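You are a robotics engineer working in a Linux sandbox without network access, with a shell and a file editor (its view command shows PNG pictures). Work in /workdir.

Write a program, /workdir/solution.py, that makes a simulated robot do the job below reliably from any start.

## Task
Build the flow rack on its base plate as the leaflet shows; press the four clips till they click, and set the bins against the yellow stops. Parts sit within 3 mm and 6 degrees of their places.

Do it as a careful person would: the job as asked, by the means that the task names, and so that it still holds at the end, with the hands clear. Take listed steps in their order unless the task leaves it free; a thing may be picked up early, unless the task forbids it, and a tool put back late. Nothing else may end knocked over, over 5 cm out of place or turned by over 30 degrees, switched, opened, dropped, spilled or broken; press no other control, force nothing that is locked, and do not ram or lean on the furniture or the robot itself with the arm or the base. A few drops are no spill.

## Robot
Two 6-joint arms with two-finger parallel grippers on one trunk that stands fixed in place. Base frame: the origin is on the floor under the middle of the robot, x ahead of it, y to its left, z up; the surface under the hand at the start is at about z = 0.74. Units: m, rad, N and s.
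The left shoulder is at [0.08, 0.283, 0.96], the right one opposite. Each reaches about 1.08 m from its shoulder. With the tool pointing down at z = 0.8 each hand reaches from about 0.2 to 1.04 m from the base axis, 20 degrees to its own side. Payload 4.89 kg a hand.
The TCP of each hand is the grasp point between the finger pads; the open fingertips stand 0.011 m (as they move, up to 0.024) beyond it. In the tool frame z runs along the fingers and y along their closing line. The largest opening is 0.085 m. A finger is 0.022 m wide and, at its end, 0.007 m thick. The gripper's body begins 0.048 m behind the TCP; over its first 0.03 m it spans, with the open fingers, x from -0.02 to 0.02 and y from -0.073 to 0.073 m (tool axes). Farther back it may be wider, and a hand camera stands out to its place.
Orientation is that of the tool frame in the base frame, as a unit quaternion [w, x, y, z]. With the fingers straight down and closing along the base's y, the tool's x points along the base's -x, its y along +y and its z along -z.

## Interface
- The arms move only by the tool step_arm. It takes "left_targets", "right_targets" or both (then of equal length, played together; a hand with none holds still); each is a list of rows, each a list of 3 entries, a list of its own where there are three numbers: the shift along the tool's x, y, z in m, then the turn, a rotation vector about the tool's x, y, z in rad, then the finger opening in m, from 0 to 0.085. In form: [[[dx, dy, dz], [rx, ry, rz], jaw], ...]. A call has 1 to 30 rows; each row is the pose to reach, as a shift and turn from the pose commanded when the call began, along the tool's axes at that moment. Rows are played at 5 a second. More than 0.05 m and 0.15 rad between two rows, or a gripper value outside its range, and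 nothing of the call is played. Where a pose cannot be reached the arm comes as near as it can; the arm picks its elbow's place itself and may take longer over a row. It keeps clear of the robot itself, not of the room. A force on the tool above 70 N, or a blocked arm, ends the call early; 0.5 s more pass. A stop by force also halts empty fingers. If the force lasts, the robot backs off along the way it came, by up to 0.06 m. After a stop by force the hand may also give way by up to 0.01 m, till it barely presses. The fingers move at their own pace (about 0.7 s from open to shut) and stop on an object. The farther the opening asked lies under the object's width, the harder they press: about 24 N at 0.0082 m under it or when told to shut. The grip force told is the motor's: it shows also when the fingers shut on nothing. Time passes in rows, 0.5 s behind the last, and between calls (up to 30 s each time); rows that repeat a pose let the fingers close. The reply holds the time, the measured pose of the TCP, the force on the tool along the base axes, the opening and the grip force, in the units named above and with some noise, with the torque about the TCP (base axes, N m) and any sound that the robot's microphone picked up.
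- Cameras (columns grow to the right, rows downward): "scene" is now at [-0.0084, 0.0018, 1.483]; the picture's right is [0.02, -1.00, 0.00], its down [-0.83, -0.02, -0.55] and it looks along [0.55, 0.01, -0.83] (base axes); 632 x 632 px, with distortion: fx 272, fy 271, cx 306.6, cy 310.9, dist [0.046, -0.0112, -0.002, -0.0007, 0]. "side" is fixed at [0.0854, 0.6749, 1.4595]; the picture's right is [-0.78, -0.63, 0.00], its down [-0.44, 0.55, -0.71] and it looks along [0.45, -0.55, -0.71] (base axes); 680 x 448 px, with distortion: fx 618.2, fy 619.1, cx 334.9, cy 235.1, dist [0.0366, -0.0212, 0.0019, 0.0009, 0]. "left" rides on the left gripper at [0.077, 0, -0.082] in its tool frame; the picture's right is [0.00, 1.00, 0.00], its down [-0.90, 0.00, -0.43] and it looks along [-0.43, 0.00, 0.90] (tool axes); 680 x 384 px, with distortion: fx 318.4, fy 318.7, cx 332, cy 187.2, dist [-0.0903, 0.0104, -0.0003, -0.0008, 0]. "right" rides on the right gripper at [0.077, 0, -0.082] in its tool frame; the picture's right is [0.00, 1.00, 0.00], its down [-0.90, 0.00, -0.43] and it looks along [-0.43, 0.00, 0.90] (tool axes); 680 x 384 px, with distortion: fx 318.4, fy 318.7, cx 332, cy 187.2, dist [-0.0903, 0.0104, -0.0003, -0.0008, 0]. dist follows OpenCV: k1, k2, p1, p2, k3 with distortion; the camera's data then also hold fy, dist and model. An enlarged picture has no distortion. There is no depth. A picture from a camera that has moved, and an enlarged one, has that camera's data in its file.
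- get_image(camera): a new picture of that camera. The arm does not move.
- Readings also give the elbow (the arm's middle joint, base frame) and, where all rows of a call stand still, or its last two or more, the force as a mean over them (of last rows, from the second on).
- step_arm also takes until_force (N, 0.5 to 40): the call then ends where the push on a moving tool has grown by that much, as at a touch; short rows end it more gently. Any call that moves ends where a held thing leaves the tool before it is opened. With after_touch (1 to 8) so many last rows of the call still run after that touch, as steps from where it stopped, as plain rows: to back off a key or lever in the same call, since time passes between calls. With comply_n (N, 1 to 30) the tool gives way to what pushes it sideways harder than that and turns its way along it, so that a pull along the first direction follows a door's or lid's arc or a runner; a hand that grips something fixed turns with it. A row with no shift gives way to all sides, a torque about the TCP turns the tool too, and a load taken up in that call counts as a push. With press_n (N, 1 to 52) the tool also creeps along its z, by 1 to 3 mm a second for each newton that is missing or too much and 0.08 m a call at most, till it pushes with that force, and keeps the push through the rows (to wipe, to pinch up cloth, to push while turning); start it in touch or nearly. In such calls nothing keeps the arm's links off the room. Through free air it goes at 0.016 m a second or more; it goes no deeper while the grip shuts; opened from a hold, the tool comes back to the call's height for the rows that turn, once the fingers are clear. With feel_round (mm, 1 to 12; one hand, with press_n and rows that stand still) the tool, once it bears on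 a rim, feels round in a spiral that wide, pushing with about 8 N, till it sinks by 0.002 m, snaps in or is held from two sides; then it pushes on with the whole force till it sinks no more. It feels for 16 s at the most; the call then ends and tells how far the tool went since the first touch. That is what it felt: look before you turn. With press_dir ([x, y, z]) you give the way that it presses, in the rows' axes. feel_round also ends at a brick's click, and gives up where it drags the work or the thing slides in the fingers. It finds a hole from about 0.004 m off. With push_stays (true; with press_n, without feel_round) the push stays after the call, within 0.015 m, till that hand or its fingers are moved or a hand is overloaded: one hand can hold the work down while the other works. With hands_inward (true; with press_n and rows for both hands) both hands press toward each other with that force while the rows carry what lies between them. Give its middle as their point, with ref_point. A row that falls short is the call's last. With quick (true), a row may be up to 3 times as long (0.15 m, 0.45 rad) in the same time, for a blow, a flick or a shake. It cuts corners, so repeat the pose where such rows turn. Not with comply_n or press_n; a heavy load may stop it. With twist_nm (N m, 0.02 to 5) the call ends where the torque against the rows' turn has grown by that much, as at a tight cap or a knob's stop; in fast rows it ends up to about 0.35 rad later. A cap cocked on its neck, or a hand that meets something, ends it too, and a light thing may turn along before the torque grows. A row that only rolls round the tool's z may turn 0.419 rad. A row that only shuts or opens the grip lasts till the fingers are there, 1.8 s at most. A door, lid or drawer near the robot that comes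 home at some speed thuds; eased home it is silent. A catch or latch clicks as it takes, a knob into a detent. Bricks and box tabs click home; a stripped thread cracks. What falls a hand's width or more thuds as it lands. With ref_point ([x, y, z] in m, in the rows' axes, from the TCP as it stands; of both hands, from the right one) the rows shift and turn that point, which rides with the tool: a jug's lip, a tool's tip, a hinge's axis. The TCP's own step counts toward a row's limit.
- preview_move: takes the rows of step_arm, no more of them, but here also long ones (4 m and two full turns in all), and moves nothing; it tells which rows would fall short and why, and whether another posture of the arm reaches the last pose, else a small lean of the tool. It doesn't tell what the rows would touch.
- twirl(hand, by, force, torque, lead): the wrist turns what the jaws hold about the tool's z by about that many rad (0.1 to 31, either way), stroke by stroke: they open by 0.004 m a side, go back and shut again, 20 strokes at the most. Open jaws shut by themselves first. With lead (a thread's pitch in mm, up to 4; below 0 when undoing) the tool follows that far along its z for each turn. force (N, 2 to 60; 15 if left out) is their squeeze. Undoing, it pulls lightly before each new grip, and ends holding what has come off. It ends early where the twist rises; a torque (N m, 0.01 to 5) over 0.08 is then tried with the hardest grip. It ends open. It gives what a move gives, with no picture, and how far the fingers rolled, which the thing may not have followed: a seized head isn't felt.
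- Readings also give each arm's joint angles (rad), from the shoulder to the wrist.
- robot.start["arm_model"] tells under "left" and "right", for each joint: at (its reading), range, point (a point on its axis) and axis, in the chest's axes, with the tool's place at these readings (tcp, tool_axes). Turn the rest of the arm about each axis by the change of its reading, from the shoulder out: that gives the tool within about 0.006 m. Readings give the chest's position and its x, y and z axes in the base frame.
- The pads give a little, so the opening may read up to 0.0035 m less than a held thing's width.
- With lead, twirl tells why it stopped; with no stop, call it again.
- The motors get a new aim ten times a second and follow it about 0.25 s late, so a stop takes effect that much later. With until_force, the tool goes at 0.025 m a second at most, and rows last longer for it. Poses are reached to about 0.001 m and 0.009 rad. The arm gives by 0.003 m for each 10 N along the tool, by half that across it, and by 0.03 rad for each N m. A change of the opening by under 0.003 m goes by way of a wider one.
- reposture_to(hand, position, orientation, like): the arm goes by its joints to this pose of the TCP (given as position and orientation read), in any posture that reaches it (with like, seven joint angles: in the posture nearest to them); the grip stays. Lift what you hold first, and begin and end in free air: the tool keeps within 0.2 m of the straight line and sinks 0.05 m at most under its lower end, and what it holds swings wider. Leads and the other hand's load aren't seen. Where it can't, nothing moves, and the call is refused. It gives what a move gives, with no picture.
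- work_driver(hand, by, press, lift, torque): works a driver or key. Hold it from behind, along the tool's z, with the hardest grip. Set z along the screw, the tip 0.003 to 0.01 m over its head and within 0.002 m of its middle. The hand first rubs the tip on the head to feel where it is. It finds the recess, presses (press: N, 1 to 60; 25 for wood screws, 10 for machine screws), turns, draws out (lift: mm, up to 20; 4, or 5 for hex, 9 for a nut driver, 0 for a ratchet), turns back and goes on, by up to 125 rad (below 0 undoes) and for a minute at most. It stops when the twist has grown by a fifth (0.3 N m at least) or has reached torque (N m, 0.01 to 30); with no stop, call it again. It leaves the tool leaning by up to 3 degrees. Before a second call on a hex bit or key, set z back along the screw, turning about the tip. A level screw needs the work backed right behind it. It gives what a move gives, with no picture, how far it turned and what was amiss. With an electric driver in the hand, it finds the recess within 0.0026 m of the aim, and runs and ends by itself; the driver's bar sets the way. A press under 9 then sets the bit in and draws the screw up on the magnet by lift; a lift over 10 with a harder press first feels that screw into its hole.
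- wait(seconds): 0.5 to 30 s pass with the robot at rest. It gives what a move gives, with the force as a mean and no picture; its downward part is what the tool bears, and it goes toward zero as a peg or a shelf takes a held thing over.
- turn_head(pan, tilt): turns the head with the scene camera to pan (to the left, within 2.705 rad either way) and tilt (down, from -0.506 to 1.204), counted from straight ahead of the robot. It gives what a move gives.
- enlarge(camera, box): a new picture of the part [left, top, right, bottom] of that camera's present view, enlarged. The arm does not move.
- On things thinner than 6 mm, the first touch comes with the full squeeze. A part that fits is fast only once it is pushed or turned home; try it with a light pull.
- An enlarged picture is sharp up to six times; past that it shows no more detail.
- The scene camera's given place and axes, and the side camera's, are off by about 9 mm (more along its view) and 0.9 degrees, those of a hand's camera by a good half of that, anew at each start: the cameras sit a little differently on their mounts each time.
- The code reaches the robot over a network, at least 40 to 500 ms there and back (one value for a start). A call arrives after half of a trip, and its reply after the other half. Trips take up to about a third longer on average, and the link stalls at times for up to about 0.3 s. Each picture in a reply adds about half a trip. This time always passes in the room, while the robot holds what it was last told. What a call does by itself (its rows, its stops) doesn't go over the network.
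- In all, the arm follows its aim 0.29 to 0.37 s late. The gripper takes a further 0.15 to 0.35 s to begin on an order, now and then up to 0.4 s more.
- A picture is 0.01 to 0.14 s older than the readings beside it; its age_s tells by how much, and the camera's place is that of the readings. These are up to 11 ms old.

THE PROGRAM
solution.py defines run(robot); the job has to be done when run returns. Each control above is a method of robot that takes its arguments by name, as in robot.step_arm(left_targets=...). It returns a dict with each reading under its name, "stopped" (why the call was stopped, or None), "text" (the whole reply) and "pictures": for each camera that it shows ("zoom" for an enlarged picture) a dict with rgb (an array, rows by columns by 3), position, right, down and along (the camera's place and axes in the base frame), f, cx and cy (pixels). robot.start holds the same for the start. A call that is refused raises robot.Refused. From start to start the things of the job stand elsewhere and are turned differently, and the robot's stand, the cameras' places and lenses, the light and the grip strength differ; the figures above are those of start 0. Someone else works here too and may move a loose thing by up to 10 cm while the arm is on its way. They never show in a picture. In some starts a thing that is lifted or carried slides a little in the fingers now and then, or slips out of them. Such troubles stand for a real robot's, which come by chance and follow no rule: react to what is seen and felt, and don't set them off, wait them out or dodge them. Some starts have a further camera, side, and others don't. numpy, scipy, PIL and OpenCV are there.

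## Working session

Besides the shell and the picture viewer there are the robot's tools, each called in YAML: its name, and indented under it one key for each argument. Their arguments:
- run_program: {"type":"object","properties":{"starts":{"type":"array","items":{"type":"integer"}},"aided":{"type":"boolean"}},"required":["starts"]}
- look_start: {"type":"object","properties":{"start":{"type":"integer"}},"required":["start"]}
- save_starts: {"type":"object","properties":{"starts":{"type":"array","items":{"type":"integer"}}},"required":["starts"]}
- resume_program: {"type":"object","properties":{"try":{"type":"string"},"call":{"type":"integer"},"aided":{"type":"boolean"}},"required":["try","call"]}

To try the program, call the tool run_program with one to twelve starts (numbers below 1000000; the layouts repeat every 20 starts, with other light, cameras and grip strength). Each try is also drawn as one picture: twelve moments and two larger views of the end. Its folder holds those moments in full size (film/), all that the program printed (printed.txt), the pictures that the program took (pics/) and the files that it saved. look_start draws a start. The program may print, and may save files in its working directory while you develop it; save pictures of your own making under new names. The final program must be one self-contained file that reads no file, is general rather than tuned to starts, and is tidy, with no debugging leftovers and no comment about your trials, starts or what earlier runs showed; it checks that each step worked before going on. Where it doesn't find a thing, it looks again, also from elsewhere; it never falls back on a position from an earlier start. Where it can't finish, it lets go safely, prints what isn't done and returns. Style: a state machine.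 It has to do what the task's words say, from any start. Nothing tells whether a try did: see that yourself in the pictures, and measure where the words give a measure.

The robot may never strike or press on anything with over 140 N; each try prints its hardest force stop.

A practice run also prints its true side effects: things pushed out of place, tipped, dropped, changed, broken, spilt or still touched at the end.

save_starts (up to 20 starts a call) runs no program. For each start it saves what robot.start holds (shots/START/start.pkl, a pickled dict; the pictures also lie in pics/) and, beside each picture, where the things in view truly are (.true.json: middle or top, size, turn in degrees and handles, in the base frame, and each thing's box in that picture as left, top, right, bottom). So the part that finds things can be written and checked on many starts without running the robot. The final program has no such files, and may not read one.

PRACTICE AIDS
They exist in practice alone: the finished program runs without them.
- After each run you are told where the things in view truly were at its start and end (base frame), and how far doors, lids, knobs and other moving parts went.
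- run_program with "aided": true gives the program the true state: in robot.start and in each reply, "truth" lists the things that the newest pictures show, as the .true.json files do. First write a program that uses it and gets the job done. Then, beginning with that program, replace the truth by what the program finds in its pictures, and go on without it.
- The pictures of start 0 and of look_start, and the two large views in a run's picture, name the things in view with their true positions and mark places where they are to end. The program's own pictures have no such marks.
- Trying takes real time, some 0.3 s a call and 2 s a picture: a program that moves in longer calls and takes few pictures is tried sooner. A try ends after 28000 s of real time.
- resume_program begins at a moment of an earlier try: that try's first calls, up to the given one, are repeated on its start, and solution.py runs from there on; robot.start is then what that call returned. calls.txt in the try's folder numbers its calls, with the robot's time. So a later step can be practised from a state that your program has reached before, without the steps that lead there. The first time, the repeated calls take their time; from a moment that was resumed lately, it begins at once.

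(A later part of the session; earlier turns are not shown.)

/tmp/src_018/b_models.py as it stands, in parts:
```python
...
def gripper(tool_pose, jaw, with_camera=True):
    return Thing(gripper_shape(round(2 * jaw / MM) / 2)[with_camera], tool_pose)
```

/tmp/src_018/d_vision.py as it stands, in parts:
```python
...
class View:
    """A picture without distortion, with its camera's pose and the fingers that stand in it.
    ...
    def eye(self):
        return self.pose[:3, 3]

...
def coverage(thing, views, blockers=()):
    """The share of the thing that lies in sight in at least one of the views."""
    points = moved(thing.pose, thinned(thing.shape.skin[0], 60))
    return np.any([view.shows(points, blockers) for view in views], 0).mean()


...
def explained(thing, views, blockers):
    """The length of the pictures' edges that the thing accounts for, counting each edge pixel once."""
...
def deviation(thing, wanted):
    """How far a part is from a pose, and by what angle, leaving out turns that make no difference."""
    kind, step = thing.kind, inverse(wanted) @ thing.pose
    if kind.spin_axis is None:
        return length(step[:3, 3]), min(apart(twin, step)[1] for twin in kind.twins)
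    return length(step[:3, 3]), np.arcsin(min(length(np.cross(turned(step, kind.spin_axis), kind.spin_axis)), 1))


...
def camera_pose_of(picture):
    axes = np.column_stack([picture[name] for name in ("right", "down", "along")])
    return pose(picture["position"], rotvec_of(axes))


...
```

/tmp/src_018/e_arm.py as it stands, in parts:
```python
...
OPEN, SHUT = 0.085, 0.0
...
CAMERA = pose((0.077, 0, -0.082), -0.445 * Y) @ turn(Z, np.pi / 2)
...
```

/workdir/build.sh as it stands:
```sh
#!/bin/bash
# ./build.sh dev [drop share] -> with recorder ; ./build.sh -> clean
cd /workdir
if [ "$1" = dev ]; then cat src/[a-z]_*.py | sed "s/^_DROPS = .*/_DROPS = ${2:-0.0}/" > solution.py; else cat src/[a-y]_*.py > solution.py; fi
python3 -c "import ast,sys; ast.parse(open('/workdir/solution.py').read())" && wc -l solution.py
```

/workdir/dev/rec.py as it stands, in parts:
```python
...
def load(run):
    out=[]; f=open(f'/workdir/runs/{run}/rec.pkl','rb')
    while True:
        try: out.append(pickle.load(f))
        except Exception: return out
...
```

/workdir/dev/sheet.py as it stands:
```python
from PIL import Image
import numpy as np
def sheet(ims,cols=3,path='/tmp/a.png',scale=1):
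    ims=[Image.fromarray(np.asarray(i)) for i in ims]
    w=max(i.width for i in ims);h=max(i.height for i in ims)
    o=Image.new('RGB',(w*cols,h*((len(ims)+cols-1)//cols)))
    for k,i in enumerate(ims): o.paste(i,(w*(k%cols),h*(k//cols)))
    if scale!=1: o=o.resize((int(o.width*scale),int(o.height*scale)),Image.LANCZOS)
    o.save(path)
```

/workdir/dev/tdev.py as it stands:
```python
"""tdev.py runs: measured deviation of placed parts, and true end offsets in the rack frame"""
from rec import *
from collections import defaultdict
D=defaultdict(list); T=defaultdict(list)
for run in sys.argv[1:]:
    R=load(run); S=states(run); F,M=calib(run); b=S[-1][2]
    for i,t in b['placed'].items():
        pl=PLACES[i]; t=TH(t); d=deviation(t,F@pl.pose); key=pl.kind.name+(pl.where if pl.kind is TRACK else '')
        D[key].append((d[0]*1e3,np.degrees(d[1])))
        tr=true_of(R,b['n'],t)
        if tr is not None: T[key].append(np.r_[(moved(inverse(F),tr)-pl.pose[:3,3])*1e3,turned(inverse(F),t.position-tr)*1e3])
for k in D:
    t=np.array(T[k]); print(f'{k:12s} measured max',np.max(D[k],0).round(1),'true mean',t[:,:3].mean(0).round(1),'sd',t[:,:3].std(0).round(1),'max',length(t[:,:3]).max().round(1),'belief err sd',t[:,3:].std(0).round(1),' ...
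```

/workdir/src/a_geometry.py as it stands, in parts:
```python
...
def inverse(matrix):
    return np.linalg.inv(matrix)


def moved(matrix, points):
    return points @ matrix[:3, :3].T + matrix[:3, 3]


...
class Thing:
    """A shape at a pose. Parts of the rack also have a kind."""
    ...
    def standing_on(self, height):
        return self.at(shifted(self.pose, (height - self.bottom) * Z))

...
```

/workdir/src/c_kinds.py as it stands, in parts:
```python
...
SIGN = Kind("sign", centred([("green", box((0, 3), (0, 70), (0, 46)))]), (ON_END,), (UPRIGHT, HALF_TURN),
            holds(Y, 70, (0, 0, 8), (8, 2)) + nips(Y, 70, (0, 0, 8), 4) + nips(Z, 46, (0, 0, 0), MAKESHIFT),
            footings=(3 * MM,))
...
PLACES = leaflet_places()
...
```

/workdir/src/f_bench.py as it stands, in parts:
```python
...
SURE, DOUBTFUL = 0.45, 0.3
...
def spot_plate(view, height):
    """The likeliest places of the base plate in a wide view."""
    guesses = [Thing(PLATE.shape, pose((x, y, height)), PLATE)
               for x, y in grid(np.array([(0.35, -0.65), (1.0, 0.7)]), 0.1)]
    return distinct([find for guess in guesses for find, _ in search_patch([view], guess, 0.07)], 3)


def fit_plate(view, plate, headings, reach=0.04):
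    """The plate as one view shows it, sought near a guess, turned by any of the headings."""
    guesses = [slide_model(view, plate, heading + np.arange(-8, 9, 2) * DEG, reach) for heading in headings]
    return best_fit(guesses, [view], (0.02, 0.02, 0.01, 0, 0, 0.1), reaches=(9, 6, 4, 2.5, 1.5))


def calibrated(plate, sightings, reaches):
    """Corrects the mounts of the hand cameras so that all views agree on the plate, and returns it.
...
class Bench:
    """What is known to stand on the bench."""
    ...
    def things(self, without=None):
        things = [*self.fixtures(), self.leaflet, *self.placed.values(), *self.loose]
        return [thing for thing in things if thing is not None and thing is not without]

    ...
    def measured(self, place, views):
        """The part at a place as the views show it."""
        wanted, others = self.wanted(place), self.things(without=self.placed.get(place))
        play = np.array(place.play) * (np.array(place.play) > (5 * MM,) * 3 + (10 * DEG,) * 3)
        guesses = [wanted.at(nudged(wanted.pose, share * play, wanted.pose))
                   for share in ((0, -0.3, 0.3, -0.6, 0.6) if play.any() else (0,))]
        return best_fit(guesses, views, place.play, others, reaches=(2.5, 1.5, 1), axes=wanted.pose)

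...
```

```bash
cd /workdir/dev && cat > post.py <<'EOF'
"""post.py RUNS: measures the last parts again from a clean run's saved pictures (rack frame, mm / deg)"""
from lib import *
import json,sys
def measure(run):
    fs=sorted(glob.glob(f'/workdir/runs/{run}/pics/*zoom.png'),key=lambda f:int(f.split('/')[-1].split('_')[0]))
    def view(f):
        p=json.load(open(f[:-3]+'json')); p['rgb']=cv2.imread(f)[...,::-1].copy(); told=camera_pose_of(p)
        return View(p,told,[gripper(told@inverse(CAMERA),OPEN,False)])
    V=[view(f) for f in fs[:10]]
    close=V[1]; plate=max((fit_plate(close,f,np.arange(4)*np.pi/2) for f in spot_plate(V[0],.74)[:1]),key=lambda t:t.score).standing_on(.74)
    class A: mount=np.eye(4)
    arms=[A(),A()]; S=[]
    for k,v in enumerate(V[2:10]):
        plate=fit_plate(v,plate,[0] if S else np.arange(4)*np.pi/2); S.append((arms[k//4],v,plate.pose))
    plate=calibrated(plate,S,(1.5,2,1,.7)); b=Bench(plate); F=plate.pose
    for p in PLACES: b.placed[p]=Thing(p.kind.shape,F@p.pose,p.kind)
    def mounted(v):
        def sc(a):
            v.pose=v.told_pose@a.mount
            return sum(explained(t,[v],b.things(without=t)) for t in [plate]+[b.placed[p] for p in PLACES[4:8]+PLACES[10:14]])
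        v.pose=v.told_pose@max(arms,key=sc).mount; return v
    last=[mounted(view(f)) for f in fs[-3:]]; out=[]
    for p in PLACES[8:]:
        t=b.measured(p,last[:1] if p.kind is SIGN else last[1:]); cov=coverage(t,last,b.things(without=b.placed[p])); b.placed[p]=t
        q=moved(inverse(F),t.position)*1e3; d=deviation(t,F@p.pose)
        out.append(f"{p.kind.name[:4]} "+(f"{q[0]:.1f},{q[1]:.1f} lean {np.degrees(d[1]):.1f}" if p.kind is SIGN else f"{q[0]:.1f},{q[1]:.1f}" if p.carrier else f"{q[1]:.1f}")+'?'*int(t.score<SURE))
    print(run,' | '.join(out))
for r in sys.argv[1:]: measure(r)
EOF
time (cd ../runs; ls -d 029_*) | OMP_NUM_THREADS=1 xargs -P2 -n4 python3 post.py
```

```text
029_start128 rail -1.3 | rail -1.2 | clip 84.7 | clip -85.1 | clip 84.5 | clip -84.8 | trac 35.9 | trac -37.9 | yell -59.0,-37.1 | red  -58.3,36.7 | sign -105.2,-3.1 lean 4.7
029_start129 rail -1.0 | rail -0.6? | clip 86.0 | clip -86.1 | clip 85.9 | clip -86.1 | trac 36.6 | trac -37.0 | yell -58.9,-37.9 | red  -57.4,35.8 | sign -105.5,0.1 lean 0.6
029_start130 rail 0.4 | rail 0.3 | clip 85.2 | clip -84.3 | clip 85.2 | clip -84.6 | trac 37.3 | trac -35.7 | yell -59.0,-36.1 | red  -58.9,36.2 | sign -105.0,1.0 lean 4.6
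029_start131 rail -0.4 | rail 1.2? | clip 84.9 | clip -85.5 | clip 85.2 | clip -85.1 | trac 36.8 | trac -37.8 | yell -59.0,-37.1 | red  -57.9,37.8 | sign -106.1,-0.7 lean 0.4
029_start132 rail 0.2? | rail -0.5? | clip 85.2 | clip -85.2 | clip 86.2 | clip -85.3 | trac 36.9? | trac -36.4 | yell -57.9,-36.8 | red  -57.6,37.2 | sign -105.7,-0.5 lean 0.1
029_start133 rail -1.0? | rail -0.2? | clip 84.7 | clip -86.2 | clip 85.1 | clip -85.6 | trac 36.4? | trac -37.6 | yell -56.1,-37.4 | red  -57.5,36.3 | sign -107.5,-0.3 lean 3.5
029_start134 rail -1.0 | rail -0.1 | clip 84.6 | clip -86.1 | clip 84.5 | clip -85.1 | trac 36.2? | trac -37.3 | yell -58.0,-36.7 | red  -57.9,35.8 | sign -106.9,0.0 lean 0.2
029_start135 rail 0.3 | rail -0.5? | clip 85.3 | clip -85.1 | clip 84.8 | clip -85.1 | trac 36.8? | trac -38.2 | yell -58.4,-38.0 | red  -58.0,35.9 | sign -106.0,-0.2 lean 0.4
real	0m33.683s
user	1m5.197s
sys	0m0.654s
```

```bash
cd /workdir && ./build.sh dev
```

```text
2367 solution.py
```

run_program:
  starts: [128,131,135,136,137,138,139,122]
  aided: true

```text
start 128: the program ran to its end; ended at 1018 s after 463 calls; force stops 0; side effects: none; picture: runs/030_start128/film.png
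truly, at the start (base frame, m): long cream post middle [0.564, 0.119, 0.787], turned 166.0 degrees; black pipe saddle middle [0.395, -0.002, 0.762], turned 25.0 degrees; long cream post middle [0.784, -0.276, 0.787], turned -43.0 degrees; black pipe saddle middle [0.545, -0.22, 0.762], turned 144.0 degrees; short blue post middle [0.525, 0.081, 0.775], turned -24.0 degrees; black pipe saddle middle [0.469, -0.022, 0.762], turned 114.0 degrees; short blue post middle [0.62, -0.196, 0.775], turned 56.0 degrees; black pipe saddle middle [0.671, -0.312, 0.762], turned 40.0 degrees; grey pipe rail middle [0.733, -0.07, 0.754], turned 45.0 degrees; grey pipe rail middle [0.768, -0.081, 0.76], turned 45.0 degrees; white glide track middle [0.481, 0.221, 0.759], turned -42.0 degrees; small red bin middle [0.386, 0.102, 0.761], turned 45.0 degrees; white glide track middle [0.833, -0.144, 0.759], turned -50.0 degrees; small yellow bin middle [0.721, -0.234, 0.761], turned 34.0 degrees; green sign middle [0.492, -0.13, 0.766], turned -45.0 degrees; steel pipe clip middle [0.536, -0.044, 0.753], turned -57.0 degrees
truly, at the end (base frame, m): long cream post middle [0.648, 0.146, 0.795], turned 176.0 degrees; black pipe saddle middle [0.556, 0.054, 0.82], turned -45.0 degrees; long cream post middle [0.768, 0.026, 0.795], turned -16.0 degrees; black pipe saddle middle [0.648, 0.146, 0.845], turned 135.0 degrees; short blue post middle [0.556, 0.054, 0.783], turned -29.0 degrees; black pipe saddle middle [0.768, 0.026, 0.845], turned 135.0 degrees; short blue post middle [0.676, -0.066, 0.783], turned 59.0 degrees; black pipe saddle middle [0.677, -0.066, 0.82], turned -45.0 degrees; grey pipe rail middle [0.618, -0.007, 0.836], turned 135.0 degrees; grey pipe rail middle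 [0.71, 0.085, 0.861], turned 135.0 degrees; white glide track middle [0.634, 0.064, 0.862], turned -45.0 degrees; small red bin middle [0.595, 0.025, 0.876], turned -45.0 degrees; white glide track middle [0.687, 0.012, 0.862], turned -45.0 degrees; small yellow bin middle [0.648, -0.028, 0.876], turned -45.0 degrees; green sign middle [0.586, -0.037, 0.771], turned 135.0 degrees; steel pipe clip middle [0.677, -0.066, 0.841], turned -45.0 degrees
The flow rack is built.

start 131: the program ran to its end; ended at 853 s after 393 calls; force stops 0; side effects: none; picture: runs/030_start131/film.png
truly, at the start (base frame, m): long cream post middle [0.47, 0.048, 0.787], turned 160.0 degrees; black pipe saddle middle [0.591, -0.017, 0.762], turned 51.0 degrees; long cream post middle [0.476, -0.122, 0.787], turned 4.0 degrees; black pipe saddle middle [0.579, -0.169, 0.762], turned 71.0 degrees; short blue post middle [0.477, 0.141, 0.775], turned -67.0 degrees; black pipe saddle middle [0.403, 0.062, 0.762], turned -44.0 degrees; short blue post middle [0.941, 0.014, 0.775], turned -36.0 degrees; black pipe saddle middle [0.642, -0.227, 0.762], turned 37.0 degrees; grey pipe rail middle [0.705, 0.106, 0.762], turned -137.0 degrees; grey pipe rail middle [0.768, -0.01, 0.76], turned 45.0 degrees; white glide track middle [0.532, 0.335, 0.759], turned -49.0 degrees; small red bin middle [0.394, 0.167, 0.761], turned 52.0 degrees; white glide track middle [0.82, -0.05, 0.759], turned -43.0 degrees; small yellow bin middle [0.711, -0.165, 0.761], turned 38.0 degrees; green sign middle [0.492, -0.059, 0.766], turned -45.0 degrees; steel pipe clip middle [0.536, 0.021, 0.753], turned -51.0 degrees
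truly, at the end (base frame, m): long cream post middle [0.768, 0.096, 0.795], turned -178.0 degrees; black pipe saddle middle [0.556, 0.125, 0.82], turned -45.0 degrees; long cream post middle [0.648, 0.216, 0.795], turned 54.0 degrees; black pipe saddle middle [0.768, 0.096, 0.845], turned 135.0 degrees; short blue post middle [0.556, 0.125, 0.783], turned -66.0 degrees; black pipe saddle middle [0.648, 0.216, 0.845], turned -45.0 degrees; short blue post middle [0.676, 0.004, 0.783], turned -146.0 degrees; black pipe saddle middle [0.676, 0.005, 0.82], turned -45.0 degrees; grey pipe rail middle [0.707, 0.156, 0.861], turned 135.0 degrees; grey pipe rail middle [0.617, 0.064, 0.836], turned 135.0 degrees; white glide track middle [0.685, 0.082, 0.862], turned -45.0 degrees; small red bin middle [0.594, 0.095, 0.876], turned -45.0 degrees; white glide track middle [0.634, 0.134, 0.862], turned -45.0 degrees; small yellow bin middle [0.646, 0.043, 0.876], turned -45.0 degrees; green sign middle [0.587, 0.035, 0.771], turned 135.0 degrees; steel pipe clip middle [0.677, 0.005, 0.841], turned -45.0 degrees
The flow rack is built.

start 135: the program ran to its end; ended at 949 s after 470 calls; force stops 0; side effects: none; picture: runs/030_start135/film.png
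truly, at the start (base frame, m): long cream post middle [0.649, -0.079, 0.787], turned -119.0 degrees; black pipe saddle middle [0.397, -0.038, 0.762], turned -23.0 degrees; long cream post middle [0.398, 0.065, 0.787], turned -94.0 degrees; black pipe saddle middle [0.508, -0.156, 0.762], turned 89.0 degrees; short blue post middle [0.456, 0.04, 0.775], turned -38.0 degrees; black pipe saddle middle [0.346, 0.019, 0.762], turned -53.0 degrees; short blue post middle [0.597, -0.123, 0.775], turned 59.0 degrees; black pipe saddle middle [0.565, -0.199, 0.762], turned -16.0 degrees; grey pipe rail middle [0.506, 0.181, 0.76], turned 45.0 degrees; grey pipe rail middle [0.613, 0.09, 0.762], turned -27.0 degrees; white glide track middle [0.483, 0.269, 0.759], turned -43.0 degrees; small red bin middle [0.356, 0.146, 0.761], turned 48.0 degrees; white glide track middle [0.832, -0.088, 0.759], turned -56.0 degrees; small yellow bin middle [0.677, -0.223, 0.761], turned 169.0 degrees; green sign middle [0.457, -0.095, 0.766], turned -45.0 degrees; steel pipe clip middle [0.478, -0.016, 0.753], turned -27.0 degrees
truly, at the end (base frame, m): long cream post middle [0.612, 0.181, 0.795], turned -100.0 degrees; black pipe saddle middle [0.733, 0.061, 0.845], turned -44.0 degrees; long cream post middle [0.733, 0.061, 0.795], turned -79.0 degrees; black pipe saddle middle [0.641, -0.031, 0.82], turned 135.0 degrees; short blue post middle [0.641, -0.031, 0.783], turned -34.0 degrees; black pipe saddle middle [0.612, 0.181, 0.845], turned -45.0 degrees; short blue post middle [0.521, 0.089, 0.783], turned 67.0 degrees; black pipe saddle middle [0.521, 0.089, 0.82], turned -45.0 degrees; grey pipe rail middle [0.673, 0.12, 0.861], turned 135.0 degrees; grey pipe rail middle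 [0.58, 0.031, 0.836], turned 135.0 degrees; white glide track middle [0.599, 0.099, 0.862], turned -45.0 degrees; small red bin middle [0.56, 0.059, 0.876], turned -45.0 degrees; white glide track middle [0.651, 0.046, 0.862], turned -45.0 degrees; small yellow bin middle [0.612, 0.007, 0.876], turned -45.0 degrees; green sign middle [0.552, 0.0, 0.771], turned 135.0 degrees; steel pipe clip middle [0.612, 0.181, 0.866], turned -45.0 degrees
cream post (back left), carry: stopped in row 9 (left hand): the held thing left the tool; the commanded pose is now the measured one
rail (front), carry: stopped in row 8 (left hand): the held thing left the tool; the commanded pose is now the measured one
The flow rack is built.

start 136: the program ran to its end; ended at 966 s after 463 calls; force stops 0; side effects: none; picture: runs/030_start136/film.png
truly, at the start (base frame, m): long cream post middle [0.563, 0.045, 0.787], turned 123.0 degrees; black pipe saddle middle [0.522, 0.079, 0.762], turned -38.0 degrees; long cream post middle [0.73, -0.101, 0.787], turned -151.0 degrees; black pipe saddle middle [0.622, -0.135, 0.762], turned 77.0 degrees; short blue post middle [0.365, 0.133, 0.775], turned -40.0 degrees; black pipe saddle middle [0.507, -0.004, 0.762], turned -31.0 degrees; short blue post middle [0.691, -0.052, 0.775], turned -49.0 degrees; black pipe saddle middle [0.692, -0.184, 0.762], turned -40.0 degrees; grey pipe rail middle [0.612, 0.216, 0.76], turned 45.0 degrees; grey pipe rail middle [0.839, -0.01, 0.76], turned 45.0 degrees; white glide track middle [0.577, 0.273, 0.759], turned -45.0 degrees; small red bin middle [0.456, 0.172, 0.761], turned 31.0 degrees; white glide track middle [0.904, -0.083, 0.759], turned -65.0 degrees;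 small yellow bin middle [0.809, -0.208, 0.761], turned 61.0 degrees; green sign middle [0.563, -0.059, 0.766], turned -45.0 degrees; steel pipe clip middle [0.611, 0.026, 0.753], turned -42.0 degrees
truly, at the end (base frame, m): long cream post middle [0.718, 0.216, 0.795], turned 141.0 degrees; black pipe saddle middle [0.839, 0.096, 0.845], turned -45.0 degrees; long cream post middle [0.839, 0.096, 0.795], turned -127.0 degrees; black pipe saddle middle [0.627, 0.125, 0.82], turned 135.0 degrees; short blue post middle [0.747, 0.004, 0.783], turned -30.0 degrees; black pipe saddle middle [0.719, 0.217, 0.845], turned -45.0 degrees; short blue post middle [0.627, 0.124, 0.783], turned -34.0 degrees; black pipe saddle middle [0.747, 0.005, 0.82], turned -45.0 degrees; grey pipe rail middle [0.778, 0.158, 0.861], turned 135.0 degrees; grey pipe rail middle [0.686, 0.066, 0.836], turned 135.0 degrees; white glide track middle [0.705, 0.135, 0.862], turned -45.0 degrees; small red bin middle [0.666, 0.095, 0.876], turned -45.0 degrees; white glide track middle [0.757, 0.083, 0.862], turned -45.0 degrees; small yellow bin middle [0.717, 0.044, 0.876], turned -45.0 degrees; green sign middle [0.658, 0.035, 0.771], turned 135.0 degrees; steel pipe clip middle [0.747, 0.005, 0.841], turned -45.0 degrees
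rail (front): stopped 4 mm above its place
rail (front): stopped 4 mm above its place
rail (front): stopped 4 mm above its place
rail (front): stopped 5 mm above its place
rail (front): stopped 6 mm above its place
rail (front): stopped 5 mm above its place
rail (front), seat: the part does not go in
The flow rack is built.

start 137: the program ran to its end; ended at 881 s after 430 calls; force stops 0; side effects: none; picture: runs/030_start137/film.png
truly, at the start (base frame, m): long cream post middle [0.274, -0.107, 0.787], turned 170.0 degrees; black pipe saddle middle [0.262, 0.104, 0.762], turned -179.0 degrees; long cream post middle [0.341, -0.115, 0.787], turned 20.0 degrees; black pipe saddle middle [0.251, -0.275, 0.762], turned -122.0 degrees; short blue post middle [0.386, 0.251, 0.775], turned -13.0 degrees; black pipe saddle middle [0.251, 0.18, 0.762], turned -87.0 degrees; short blue post middle [0.22, -0.044, 0.775], turned -60.0 degrees; black pipe saddle middle [0.225, -0.167, 0.762], turned 116.0 degrees; grey pipe rail middle [0.486, 0.17, 0.76], turned 0.0 degrees; grey pipe rail middle [0.496, -0.029, 0.762], turned 106.0 degrees; white glide track middle [0.515, 0.242, 0.759], turned -91.0 degrees; small red bin middle [0.333, 0.15, 0.761], turned -170.0 degrees; white glide track middle [0.495, -0.24, 0.759], turned -93.0 degrees; small yellow bin middle [0.341, -0.208, 0.761], turned 0.0 degrees; green sign middle [0.256, 0.01, 0.766], turned -90.0 degrees; steel pipe clip middle [0.354, 0.046, 0.753], turned 24.0 degrees
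truly, at the end (base frame, m): long cream post middle [0.561, -0.075, 0.795], turned -170.0 degrees; black pipe saddle middle [0.561, 0.095, 0.845], turned 90.0 degrees; long cream post middle [0.561, 0.095, 0.795], turned 59.0 degrees; black pipe saddle middle [0.431, -0.075, 0.82], turned -90.0 degrees; short blue post middle [0.431, 0.095, 0.783], turned -29.0 degrees; black pipe saddle middle [0.561, -0.075, 0.845], turned -90.0 degrees; short blue post middle [0.431, -0.075, 0.783], turned -73.0 degrees; black pipe saddle middle [0.432, 0.095, 0.82], turned 90.0 degrees; grey pipe rail middle [0.431, 0.01, 0.836], turned 90.0 degrees; grey pipe rail middle [0.56, 0.009, 0.861], turned 90.0 degrees; white glide track middle [0.492, -0.027, 0.862], turned -90.0 degrees; small red bin middle [0.437, 0.048, 0.876], turned -90.0 degrees; white glide track middle [0.492, 0.048, 0.862], turned -90.0 degrees; small yellow bin middle [0.437, -0.026, 0.876], turned -90.0 degrees; green sign middle [0.389, 0.01, 0.771], turned 90.0 degrees; steel pipe clip middle [0.561, 0.095, 0.866], turned -91.0 degrees
sign (front slot): not seen in its place
The flow rack is built.

start 138: the program ran to its end; ended at 1062 s after 423 calls; force stops 0; side effects: none; picture: runs/030_start138/film.png
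truly, at the start (base frame, m): long cream post middle [0.338, -0.138, 0.787], turned 106.0 degrees; black pipe saddle middle [0.276, -0.179, 0.762], turned 27.0 degrees; long cream post middle [0.237, -0.567, 0.787], turned -1.0 degrees; black pipe saddle middle [0.264, -0.453, 0.762], turned 111.0 degrees; short blue post middle [0.34, -0.205, 0.775], turned -60.0 degrees; black pipe saddle middle [0.278, -0.1, 0.762], turned -93.0 degrees; short blue post middle [0.357, -0.369, 0.775], turned -155.0 degrees; black pipe saddle middle [0.333, -0.431, 0.762], turned -104.0 degrees; grey pipe rail middle [0.493, -0.314, 0.762], turned -92.0 degrees; grey pipe rail middle [0.486, -0.45, 0.76], turned 0.0 degrees; white glide track middle [0.496, -0.042, 0.759], turned -89.0 degrees; small red bin middle [0.35, -0.05, 0.761], turned -3.0 degrees; white glide track middle [0.494, -0.545, 0.759], turned -93.0 degrees; small yellow bin middle [0.315, -0.52, 0.761], turned 91.0 degrees; green sign middle [0.256, -0.29, 0.766], turned -90.0 degrees; steel pipe clip middle [0.301, -0.365, 0.753], turned -83.0 degrees
truly, at the end (base frame, m): long cream post middle [0.561, -0.205, 0.795], turned 101.0 degrees; black pipe saddle middle [0.561, -0.375, 0.845], turned -90.0 degrees; long cream post middle [0.561, -0.375, 0.795], turned 29.0 degrees; black pipe saddle middle [0.432, -0.375, 0.82], turned 90.0 degrees; short blue post middle [0.431, -0.205, 0.783], turned -52.0 degrees; black pipe saddle middle [0.561, -0.204, 0.845], turned -90.0 degrees; short blue post middle [0.431, -0.375, 0.783], turned -144.0 degrees; black pipe saddle middle [0.431, -0.205, 0.82], turned 90.0 degrees; grey pipe rail middle [0.561, -0.289, 0.861], turned -90.0 degrees; grey pipe rail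 middle [0.432, -0.289, 0.836], turned 90.0 degrees; white glide track middle [0.493, -0.253, 0.862], turned -90.0 degrees; small red bin middle [0.437, -0.253, 0.876], turned -90.0 degrees; white glide track middle [0.493, -0.326, 0.862], turned -90.0 degrees; small yellow bin middle [0.437, -0.325, 0.876], turned -90.0 degrees; green sign middle [0.391, -0.29, 0.771], turned 90.0 degrees; steel pipe clip middle [0.432, -0.375, 0.841], turned -89.0 degrees
The flow rack is built.

start 139: the program ran to its end; ended at 828 s after 391 calls; force stops 0; side effects: none; picture: runs/030_start139/film.png
truly, at the start (base frame, m): long cream post middle [0.423, 0.065, 0.787], turned -34.0 degrees; black pipe saddle middle [0.373, -0.031, 0.762], turned -37.0 degrees; long cream post middle [0.592, -0.079, 0.787], turned 61.0 degrees; black pipe saddle middle [0.499, -0.159, 0.762], turned 46.0 degrees; short blue post middle [0.452, 0.004, 0.775], turned -46.0 degrees; black pipe saddle middle [0.33, 0.023, 0.762], turned -55.0 degrees; short blue post middle [0.561, -0.141, 0.775], turned -48.0 degrees; black pipe saddle middle [0.605, -0.254, 0.762], turned -111.0 degrees; grey pipe rail middle [0.506, 0.181, 0.76], turned 45.0 degrees; grey pipe rail middle [0.629, 0.075, 0.762], turned 10.0 degrees; white glide track middle [0.465, 0.274, 0.759], turned -48.0 degrees; small red bin middle [0.357, 0.141, 0.761], turned 43.0 degrees; white glide track middle [0.81, -0.066, 0.759], turned 177.0 degrees; small yellow bin middle [0.648, -0.159, 0.761], turned 57.0 degrees; green sign middle [0.457, -0.095, 0.766], turned -45.0 degrees; steel pipe clip middle [0.492, -0.029, 0.753], turned 120.0 degrees
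truly, at the end (base frame, m): long cream post middle [0.733, 0.061, 0.795], turned -24.0 degrees; black pipe saddle middle [0.613, 0.181, 0.845], turned -45.0 degrees; long cream post middle [0.612, 0.181, 0.795], turned 75.0 degrees; black pipe saddle middle [0.641, -0.031, 0.82], turned -45.0 degrees; short blue post middle [0.521, 0.089, 0.783], turned -27.0 degrees; black pipe saddle middle [0.733, 0.061, 0.845], turned -45.0 degrees; short blue post middle [0.641, -0.031, 0.783], turned -40.0 degrees; black pipe saddle middle [0.521, 0.089, 0.82], turned 135.0 degrees; grey pipe rail middle [0.581, 0.029, 0.836], turned 135.0 degrees; grey pipe rail middle [0.673, 0.121, 0.861], turned -45.0 degrees; white glide track middle [0.599, 0.099, 0.862], turned -45.0 degrees; small red bin middle [0.56, 0.059, 0.876], turned -45.0 degrees; white glide track middle [0.651, 0.047, 0.862], turned -45.0 degrees; small yellow bin middle [0.612, 0.009, 0.876], turned -45.0 degrees; green sign middle [0.552, 0.0, 0.771], turned 135.0 degrees; steel pipe clip middle [0.733, 0.061, 0.866], turned 135.0 degrees
The flow rack is built.

start 122: the program ran to its end; ended at 816 s after 396 calls; force stops 0; side effects: none; picture: runs/030_start122/film.png
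truly, at the start (base frame, m): long cream post middle [0.5, -0.119, 0.787], turned 31.0 degrees; black pipe saddle middle [0.519, 0.036, 0.762], turned 119.0 degrees; long cream post middle [0.403, 0.012, 0.787], turned 44.0 degrees; black pipe saddle middle [0.594, -0.175, 0.762], turned -56.0 degrees; short blue post middle [0.481, 0.076, 0.775], turned -55.0 degrees; black pipe saddle middle [0.344, 0.086, 0.762], turned -43.0 degrees; short blue post middle [0.595, -0.082, 0.775], turned -28.0 degrees; black pipe saddle middle [0.639, -0.223, 0.762], turned 106.0 degrees; grey pipe rail middle [0.542, 0.216, 0.76], turned 45.0 degrees; grey pipe rail middle [0.716, 0.071, 0.762], turned 107.0 degrees; white glide track middle [0.512, 0.309, 0.759], turned -37.0 degrees; small red bin middle [0.389, 0.169, 0.761], turned 42.0 degrees; white glide track middle [0.877, -0.057, 0.759], turned -33.0 degrees; small yellow bin middle [0.691, -0.137, 0.761], turned 75.0 degrees; green sign middle [0.492, -0.059, 0.766], turned -45.0 degrees; steel pipe clip middle [0.483, -0.003, 0.753], turned -135.0 degrees
truly, at the end (base frame, m): long cream post middle [0.648, 0.217, 0.795], turned 76.0 degrees; black pipe saddle middle [0.556, 0.125, 0.82], turned 135.0 degrees; long cream post middle [0.768, 0.096, 0.795], turned 70.0 degrees; black pipe saddle middle [0.768, 0.096, 0.845], turned -45.0 degrees; short blue post middle [0.556, 0.125, 0.783], turned -43.0 degrees; black pipe saddle middle [0.648, 0.217, 0.845], turned -45.0 degrees; short blue post middle [0.676, 0.004, 0.783], turned -14.0 degrees; black pipe saddle middle [0.676, 0.005, 0.82], turned 135.0 degrees; grey pipe rail middle [0.616, 0.065, 0.836], turned 135.0 degrees; grey pipe rail middle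 [0.707, 0.156, 0.861], turned 135.0 degrees; white glide track middle [0.633, 0.135, 0.862], turned -45.0 degrees; small red bin middle [0.593, 0.096, 0.876], turned -45.0 degrees; white glide track middle [0.685, 0.083, 0.862], turned -45.0 degrees; small yellow bin middle [0.646, 0.045, 0.876], turned -45.0 degrees; green sign middle [0.586, 0.035, 0.771], turned 135.0 degrees; steel pipe clip middle [0.556, 0.125, 0.841], turned 135.0 degrees
The flow rack is built.
```

```bash
cd /workdir/dev; export OMP_NUM_THREADS=1; RS=$(cd ../runs; ls -d 030_*); python3 tdev.py $RS | cut -c1-110; cat tsign2.py | head -20; python3 tsign2.py $RS; for r in $RS; do echo $r; grep -A7 "choose   track (right)" ../runs/$r/log.txt | grep -v "grasp\|carry\|release" | cut -c22-190; done
```

```text
cream post   measured max [0.9 0. ] true mean [-0.1  0.1  0.2] sd [0.5 0.5 0.5] max 1.6 belief err sd [0.6 0.5
blue post    measured max [0.9 0. ] true mean [0.  0.  0.7] sd [0.4 0.6 0.5] max 2.1 belief err sd [0.6 0.6 0.
saddle       measured max [1.  0.5] true mean [0.2 0.1 0.7] sd [0.4 0.5 0.5] max 2.4 belief err sd [0.5 0.5 0.
rail         measured max [1.7 0. ] true mean [0.1 0.1 0.7] sd [0.6 1.  0.5] max 2.8 belief err sd [0.7 0.4 0.
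clip         measured max [0. 0.] true mean [0.3 0.1 1. ] sd [0.6 0.4 0.5] max 2.2 belief err sd [0.6 0.4 0.5]
trackright   measured max [1.  0.3] true mean [-0.4 -0.1  0.4] sd [0.5 0.4 0.5] max 2.0 belief err sd [0.4 0.3
trackleft    measured max [0.8 0.3] true mean [-0.3  0.6  0.4] sd [0.3 0.4 0.5] max 2.1 belief err sd [0.3 0.4
yellow bin   measured max [1.4 0.2] true mean [-0.   0.3  0.7] sd [0.5 0.7 0.5] max 1.9 belief err sd [0.3 0.4
red bin      measured max [2.2 0.6] true mean [-0.4  0.6  0.7] sd [0.3 0.7 0.5] max 2.1 belief err sd [0.3 0.6
sign         measured max [1.6 4. ] true mean [-0.4 -0.1  0.7] sd [0.9 0.4 0.5] max 2.2 belief err sd [0.4 0.4
from rec import *
for run in sys.argv[1:]:
    S=states(run); s=[s for s in S if s[0]=='release' and s[1]['place']==18 and s[1]['plan']['to_place']]
    if not s: continue
    R=load(run); F,M=calib(run); a,b=s[0][1:]; out=[]
    off=np.mean([moved(inverse(F),np.array(x['centre'])) for x in truth(R,len(R)-1) if 'post' in x['name']],0)
    for n in range(a['n']-1,b['n']+1):
        x=[x for x in truth(R,n) if 'sign' in x['name']]
        out.append(f"{moved(inverse(F),np.array(x[0]['centre']))[0]*1e3+106:.1f}|{x[0]['tilt']}|{x[0]['centre'][2]*1e3-771:.0f}" if x else None)
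    L=TH(a['load']); hand=[round((inverse(F)@tool(R[n][2],a['side'])@L.pose)[0,3]*1e3+106,1) for n in (a['n']-1,a['n'],a['n']+1)]
    B=bench_of(a,F); m=B.measured(PLACES[-1],[view_at(R,b['n']+1,M)]); d=inverse(B.wanted(PLACES[-1]).pose)@m.pose
    print(run,'lean',np.degrees(rotvec_of(d)[1]).round(1),'true x',*out,'hand',*hand,'F',turned(inverse(F),np.array(R[a['n']][2][a['side']+'_ft_force'])).round(1),'off',(off[0]*1e3).round(1),'grip',R[a['n']][2][a['side']+'_gripper_force'])

030_start122 lean -3.9 true x 0.3|0|0 -0.4|1|0 -1.1|3|0 -1.1|3|0 hand -0.1 -0.5 -0.0 F [ 0.4 -1.7 -0.6] off 0.0 grip 30.9
030_start128 lean -4.0 true x -0.7|0|0 0.7|0|1 -2.2|4|0 -2.2|4|0 hand -0.5 -0.1 -0.1 F [-3.   3.6  2.9] off 0.0 grip 41.2
030_start131 lean -0.4 true x -0.2|0|0 -0.2|0|0 -0.2|0|0 -0.2|0|0 hand -0.6 -0.1 0.2 F [-2.3  1.6  1.3] off 0.0 grip 23.8
030_start135 lean -0.4 true x -0.0|0|0 -0.0|1|0 -0.0|0|0 -0.0|0|0 hand -0.4 -0.4 -0.1 F [-0.4  0.2  0.3] off -0.1 grip 42.5
030_start136 lean -0.1 true x 0.1|0|0 0.1|1|1 -0.6|0|0 -0.6|0|0 hand -0.5 -0.4 -0.5 F [-6.2  1.   2. ] off -0.7 grip 26.8
030_start137 lean -5.6 true x 0.5|0|0 0.5|0|0 -1.5|6|0 -1.5|6|0 hand 0.6 0.6 -0.8 F [ 3.1 -0.2  0.8] off 0.5 grip 22.1
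030_start138 lean 3.6 true x 0.3|0|0 0.3|0|1 1.3|4|0 1.3|4|0 hand 0.4 0.5 0.6 F [ 6.  -0.5  0.1] off 0.3 grip 34.8
030_start139 lean 1.0 true x -0.2|0|0 -0.2|0|0 -0.2|2|0 -0.2|2|0 hand -0.6 -0.4 0.2 F [-2.5 -1.3  1.5] off -0.3 grip 41.7
030_start122
 choose   track (right) right track at [876.9, -56.4, 758.3] -> track (right) h3.0 w56 tilt 0/11 gap 6.0/6.0
 approach s0.87->0.88 [-0.3, 0.3, 0.0]
 align    inhand [-0.4, 0.4, 0.2] [0.0, -0.3, 0.1] s0.70
 seat     off [0.6, -0.2, 0.0] [-0.0, 0.2, 0.3] F[-0.5, -0.2, 1.1] click False
 verify   >CHOOSE s0.75 [0.1, 73.7, 0.0] [-0.0, -0.0, -0.3]
030_start128
 choose   track (right) right track at [834.3, -144.2, 758.8] -> track (right) h3.0 w56 tilt 0/11 gap 6.0/6.0
 approach s0.75->0.83 [-0.5, -0.1, 0.0]
 align    inhand [0.2, -0.3, 0.1] [-0.0, 0.6, 0.2] s0.58
 seat     off [0.4, 0.0, 0.2] [-0.2, -0.1, -0.0] F[0.6, -0.3, 1.4] click False
 verify   >CHOOSE s0.71 [0.2, 73.3, 0.0] [-0.0, 0.0, 0.0]
030_start131
 choose   track (right) left track at [532.6, 334.9, 758.4] -> track (right) h3.0 w56 tilt 0/11 gap 6.0/6.0
 approach s0.66->0.84 [-0.1, 0.1, 0.0]
 align    inhand [-0.8, -0.1, -0.1] [-0.0, -0.4, -0.3] s0.73
 seat     off [0.5, 0.1, 0.3] [-0.1, 0.0, 0.4] F[-0.2, -0.8, 0.5] click False
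 verify   >CHOOSE s0.72 [0.3, 73.3, 0.0] [-0.0, -0.0, -0.3]
030_start135
 choose   track (right) right track at [832.5, -88.6, 758.0] -> track (right) h3.0 w56 tilt 0/11 gap 6.0/6.0
 approach s0.87->0.86 [0.1, 0.0, 0.0]
 align    inhand [-0.1, -0.3, -0.7] [-0.0, -1.0, -0.0] s0.68
 seat     off [0.4, 0.4, 0.4] [-0.0, -0.0, -0.0] F[0.1, -0.7, 1.5] click False
 verify   >CHOOSE s0.76 [0.1, 73.5, 0.0] [0.0, -0.0, -0.2]
030_start136
 choose   track (right) right track at [904.1, -82.7, 758.7] -> track (right) h3.0 w56 tilt 0/11 gap 6.0/6.0
 approach s0.79->0.82 [-0.5, -0.1, 0.0]
 align    inhand [-0.0, 0.2, -0.2] [0.0, -0.4, 0.2] s0.71
 seat     off [1.1, -0.7, 0.1] [-0.1, -0.1, 0.1] F[-0.4, -0.6, 1.3] click False
 verify   >CHOOSE s0.76 [0.3, 72.5, 0.0] [0.0, -0.0, -0.3]
030_start137
 choose   track (right) right track at [514.8, 242.7, 757.1] -> track (right) h3.0 w56 tilt 0/11 gap 6.0/6.0
 approach s0.76->0.85 [0.0, -0.1, 0.0]
 align    inhand [-0.3, 0.5, 0.1] [-0.0, -0.4, 0.1] s0.58
 seat     off [-0.2, -0.6, 0.0] [0.1, -0.1, -0.1] F[0.2, -0.9, -0.1] click False
 verify   >CHOOSE s0.76 [-0.4, 73.7, -0.0] [-0.0, -0.0, -0.0]
030_start138
 choose   track (right) right track at [493.9, -545.5, 758.4] -> track (right) h3.0 w56 tilt 0/11 gap 6.0/6.0
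 approach s0.83->0.82 [0.2, 1.0, 0.0]
 align    inhand [0.2, 0.5, -0.5] [-0.0, 1.0, 0.5] s0.56
 seat     off [-0.1, 0.8, 0.0] [-0.2, -0.1, 0.2] F[0.1, 0.7, 1.5] click False
 verify   >CHOOSE s0.78 [-0.4, 73.7, 0.0] [0.0, -0.0, -0.1]
030_start139
 choose   track (right) right track at [810.9, -66.2, 759.1] -> track (right) h3.0 w56 tilt 0/11 gap 6.0/6.0
 approach s0.90->0.88 [0.0, -0.2, 0.0]
 align    inhand [0.5, -0.4, 0.3] [-0.0, -0.4, 0.0] s0.81
 seat     off [0.9, 0.2, 0.2] [-0.1, -0.1, 0.2] F[-0.1, -0.1, -0.3] click False
 verify   >CHOOSE s0.77 [-0.0, 73.2, 0.0] [-0.0, 0.0, 0.1]
```

```bash
cd /workdir/dev && grep -n -A45 "choose   rail (front)" ../runs/030_start136/log.txt | head -42 | cut -c1-200
```

```text
76:#210    446+0   c0.4  choose   rail (front) left rail at [839.5, -9.9, 759.7] -> rail (front) h0.0 w28 tilt 0/0 gap 6.0/6.0
77-#212    446+6   c0.1  approach s0.80->0.77 [-0.6, -0.2, 0.0]
78-#215    453+9   c0.0  grasp    w27.6
79-#218    462+6   c0.1  carry    
80-#220    467+0   c0.5  align    inhand SLID [-1.2, 0.2, -5.4] [0.0, -1.8, 0.1] s0.55
81-#221    467+10  c0.0  seat     >ALIGN off [0.8, -1.0, 48.8] [-0.5, 0.2, 0.0] F[0.6, -0.3, -1.6] click False
82-#225    477+0   c0.5  align    inhand [0.1, -0.0, -0.5] [0.0, -0.4, 0.1] s0.52
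83-#226    477+10  c0.0  seat     >ALIGN off [1.0, 0.2, 47.4] [-0.3, 0.3, 0.4] F[0.4, 0.1, -0.2] click False
84-#230    487+0   c0.4  align    inhand [0.1, -0.3, -1.9] [0.0, -1.7, 0.2] s0.62
85-#231    487+10  c0.0  seat     >ALIGN off [1.0, -0.3, 47.9] [-0.5, 0.1, 0.5] F[0.2, 0.2, -1.5] click False
86-#235    496+0   c0.5  align    inhand SLID [0.3, 0.6, 3.1] [0.0, -0.2, 0.1] s0.62
87-#236    496+10  c0.0  seat     >ALIGN off [0.1, 0.1, 50.3] [-1.7, -0.0, -0.2] F[-0.2, 0.0, -1.8] click False
88-#240    506+0   c0.5  align    inhand [0.1, -0.1, -1.1] [0.0, -1.4, 0.1] s0.60
89-#241    506+10  c0.0  seat     >ALIGN off [0.7, -1.3, 48.3] [-1.2, 0.2, -0.1] F[-0.9, -0.3, -1.4] click False
90-#245    515+0   c0.5  align    inhand [0.2, 0.5, 4.6] [-0.0, 0.1, 0.0] s0.59
91-#246    515+10  c0.0  seat     >!!Halted: the part does not go in off [0.7, 0.4, 47.9] [-1.3, 0.0, 0.4] F[1.1, 0.8, -1.1] click False
92-#250    525+1   c0.0  recover  >CARRY 
93-#251    526+5   c0.1  carry    
94-#253    532+0   c0.4  align    inhand SLID [0.3, 0.3, 4.7] [0.0, 0.2, -0.0] s0.74
95-#254    532+6   c0.0  seat     off [0.2, 0.7, 1.0] [-0.0, -0.1, 0.2] F[0.6, 0.2, 0.2] click False
96-#258   examine rail s0.00 OK s0.85 [839.8, -8.7, 760.9] up [-0.22, -0.0, 0.98]
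97-#256    538+20  c3.4  release  >CHOOSE 
98:#265    558+0   c0.3  choose   rail (front) left rail at [839.8, -8.7, 760.9] -> rail (front) h0.0 w28 tilt 13/0 gap 6.0/6.0
99-#267    558+6   c0.1  approach s0.85->0.82 [0.0, -0.8, 0.0]
100-#270    564+8   c0.0  grasp    w28.3
101-#273    573+6   c0.2  carry    
102-#275    578+0   c0.5  align    inhand SLID [-0.4, 0.6, -0.1] [-0.0, -0.1, -0.1] s0.71
103-#276    578+6   c0.0  seat     off [0.5, -1.1, 2.0] [0.3, -0.0, 0.0] F[-0.6, 0.0, 1.1] click False
104-#278    585+5   c0.0  release  >VERIFY 
105-#280    589+0   c0.2  verify   >CHOOSE s0.83 [0.0, 1.5, 0.0] [0.0, 0.0, 0.0]
106-#281    589+0   c0.6  choose   clip (back left) left clip at [645.9, -34.0, 752.2] -> clip (back left) h0.0 w43 tilt 0/0 gap 6.0/6.0
107-#283    589+4   c0.1  approach s0.75->0.80 [0.5, -0.1, 0.0]
108-#286    594+8   c0.0  grasp    w42.8
109-#289    602+5   c0.1  carry    
110-#291    608+0   c0.6  align    inhand [0.1, 0.7, -0.6] [0.0, 0.1, -0.3] s0.76
111-#292    608+6   c0.0  seat     off [0.2, -0.6, -0.2] [-0.0, -0.0, 0.2] F[0.0, -1.4, 2.4] click True
112-#294    614+4   c0.0  release  >VERIFY 
113-#296    618+0   c0.0  verify   >CHOOSE 
114-#296    618+0   c0.5  choose   clip (back right) left clip at [417.0, 108.0, 752.2] -> clip (back right) h0.0 w43 tilt 0/0 gap 3.5/6.0
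115-#298    618+5   c0.1  approach s0.74->0.80 [0.5, -0.5, 0.0]
116-#301    623+9   c0.0  grasp    w43.1
117-#304    632+7   c0.1  carry    
```

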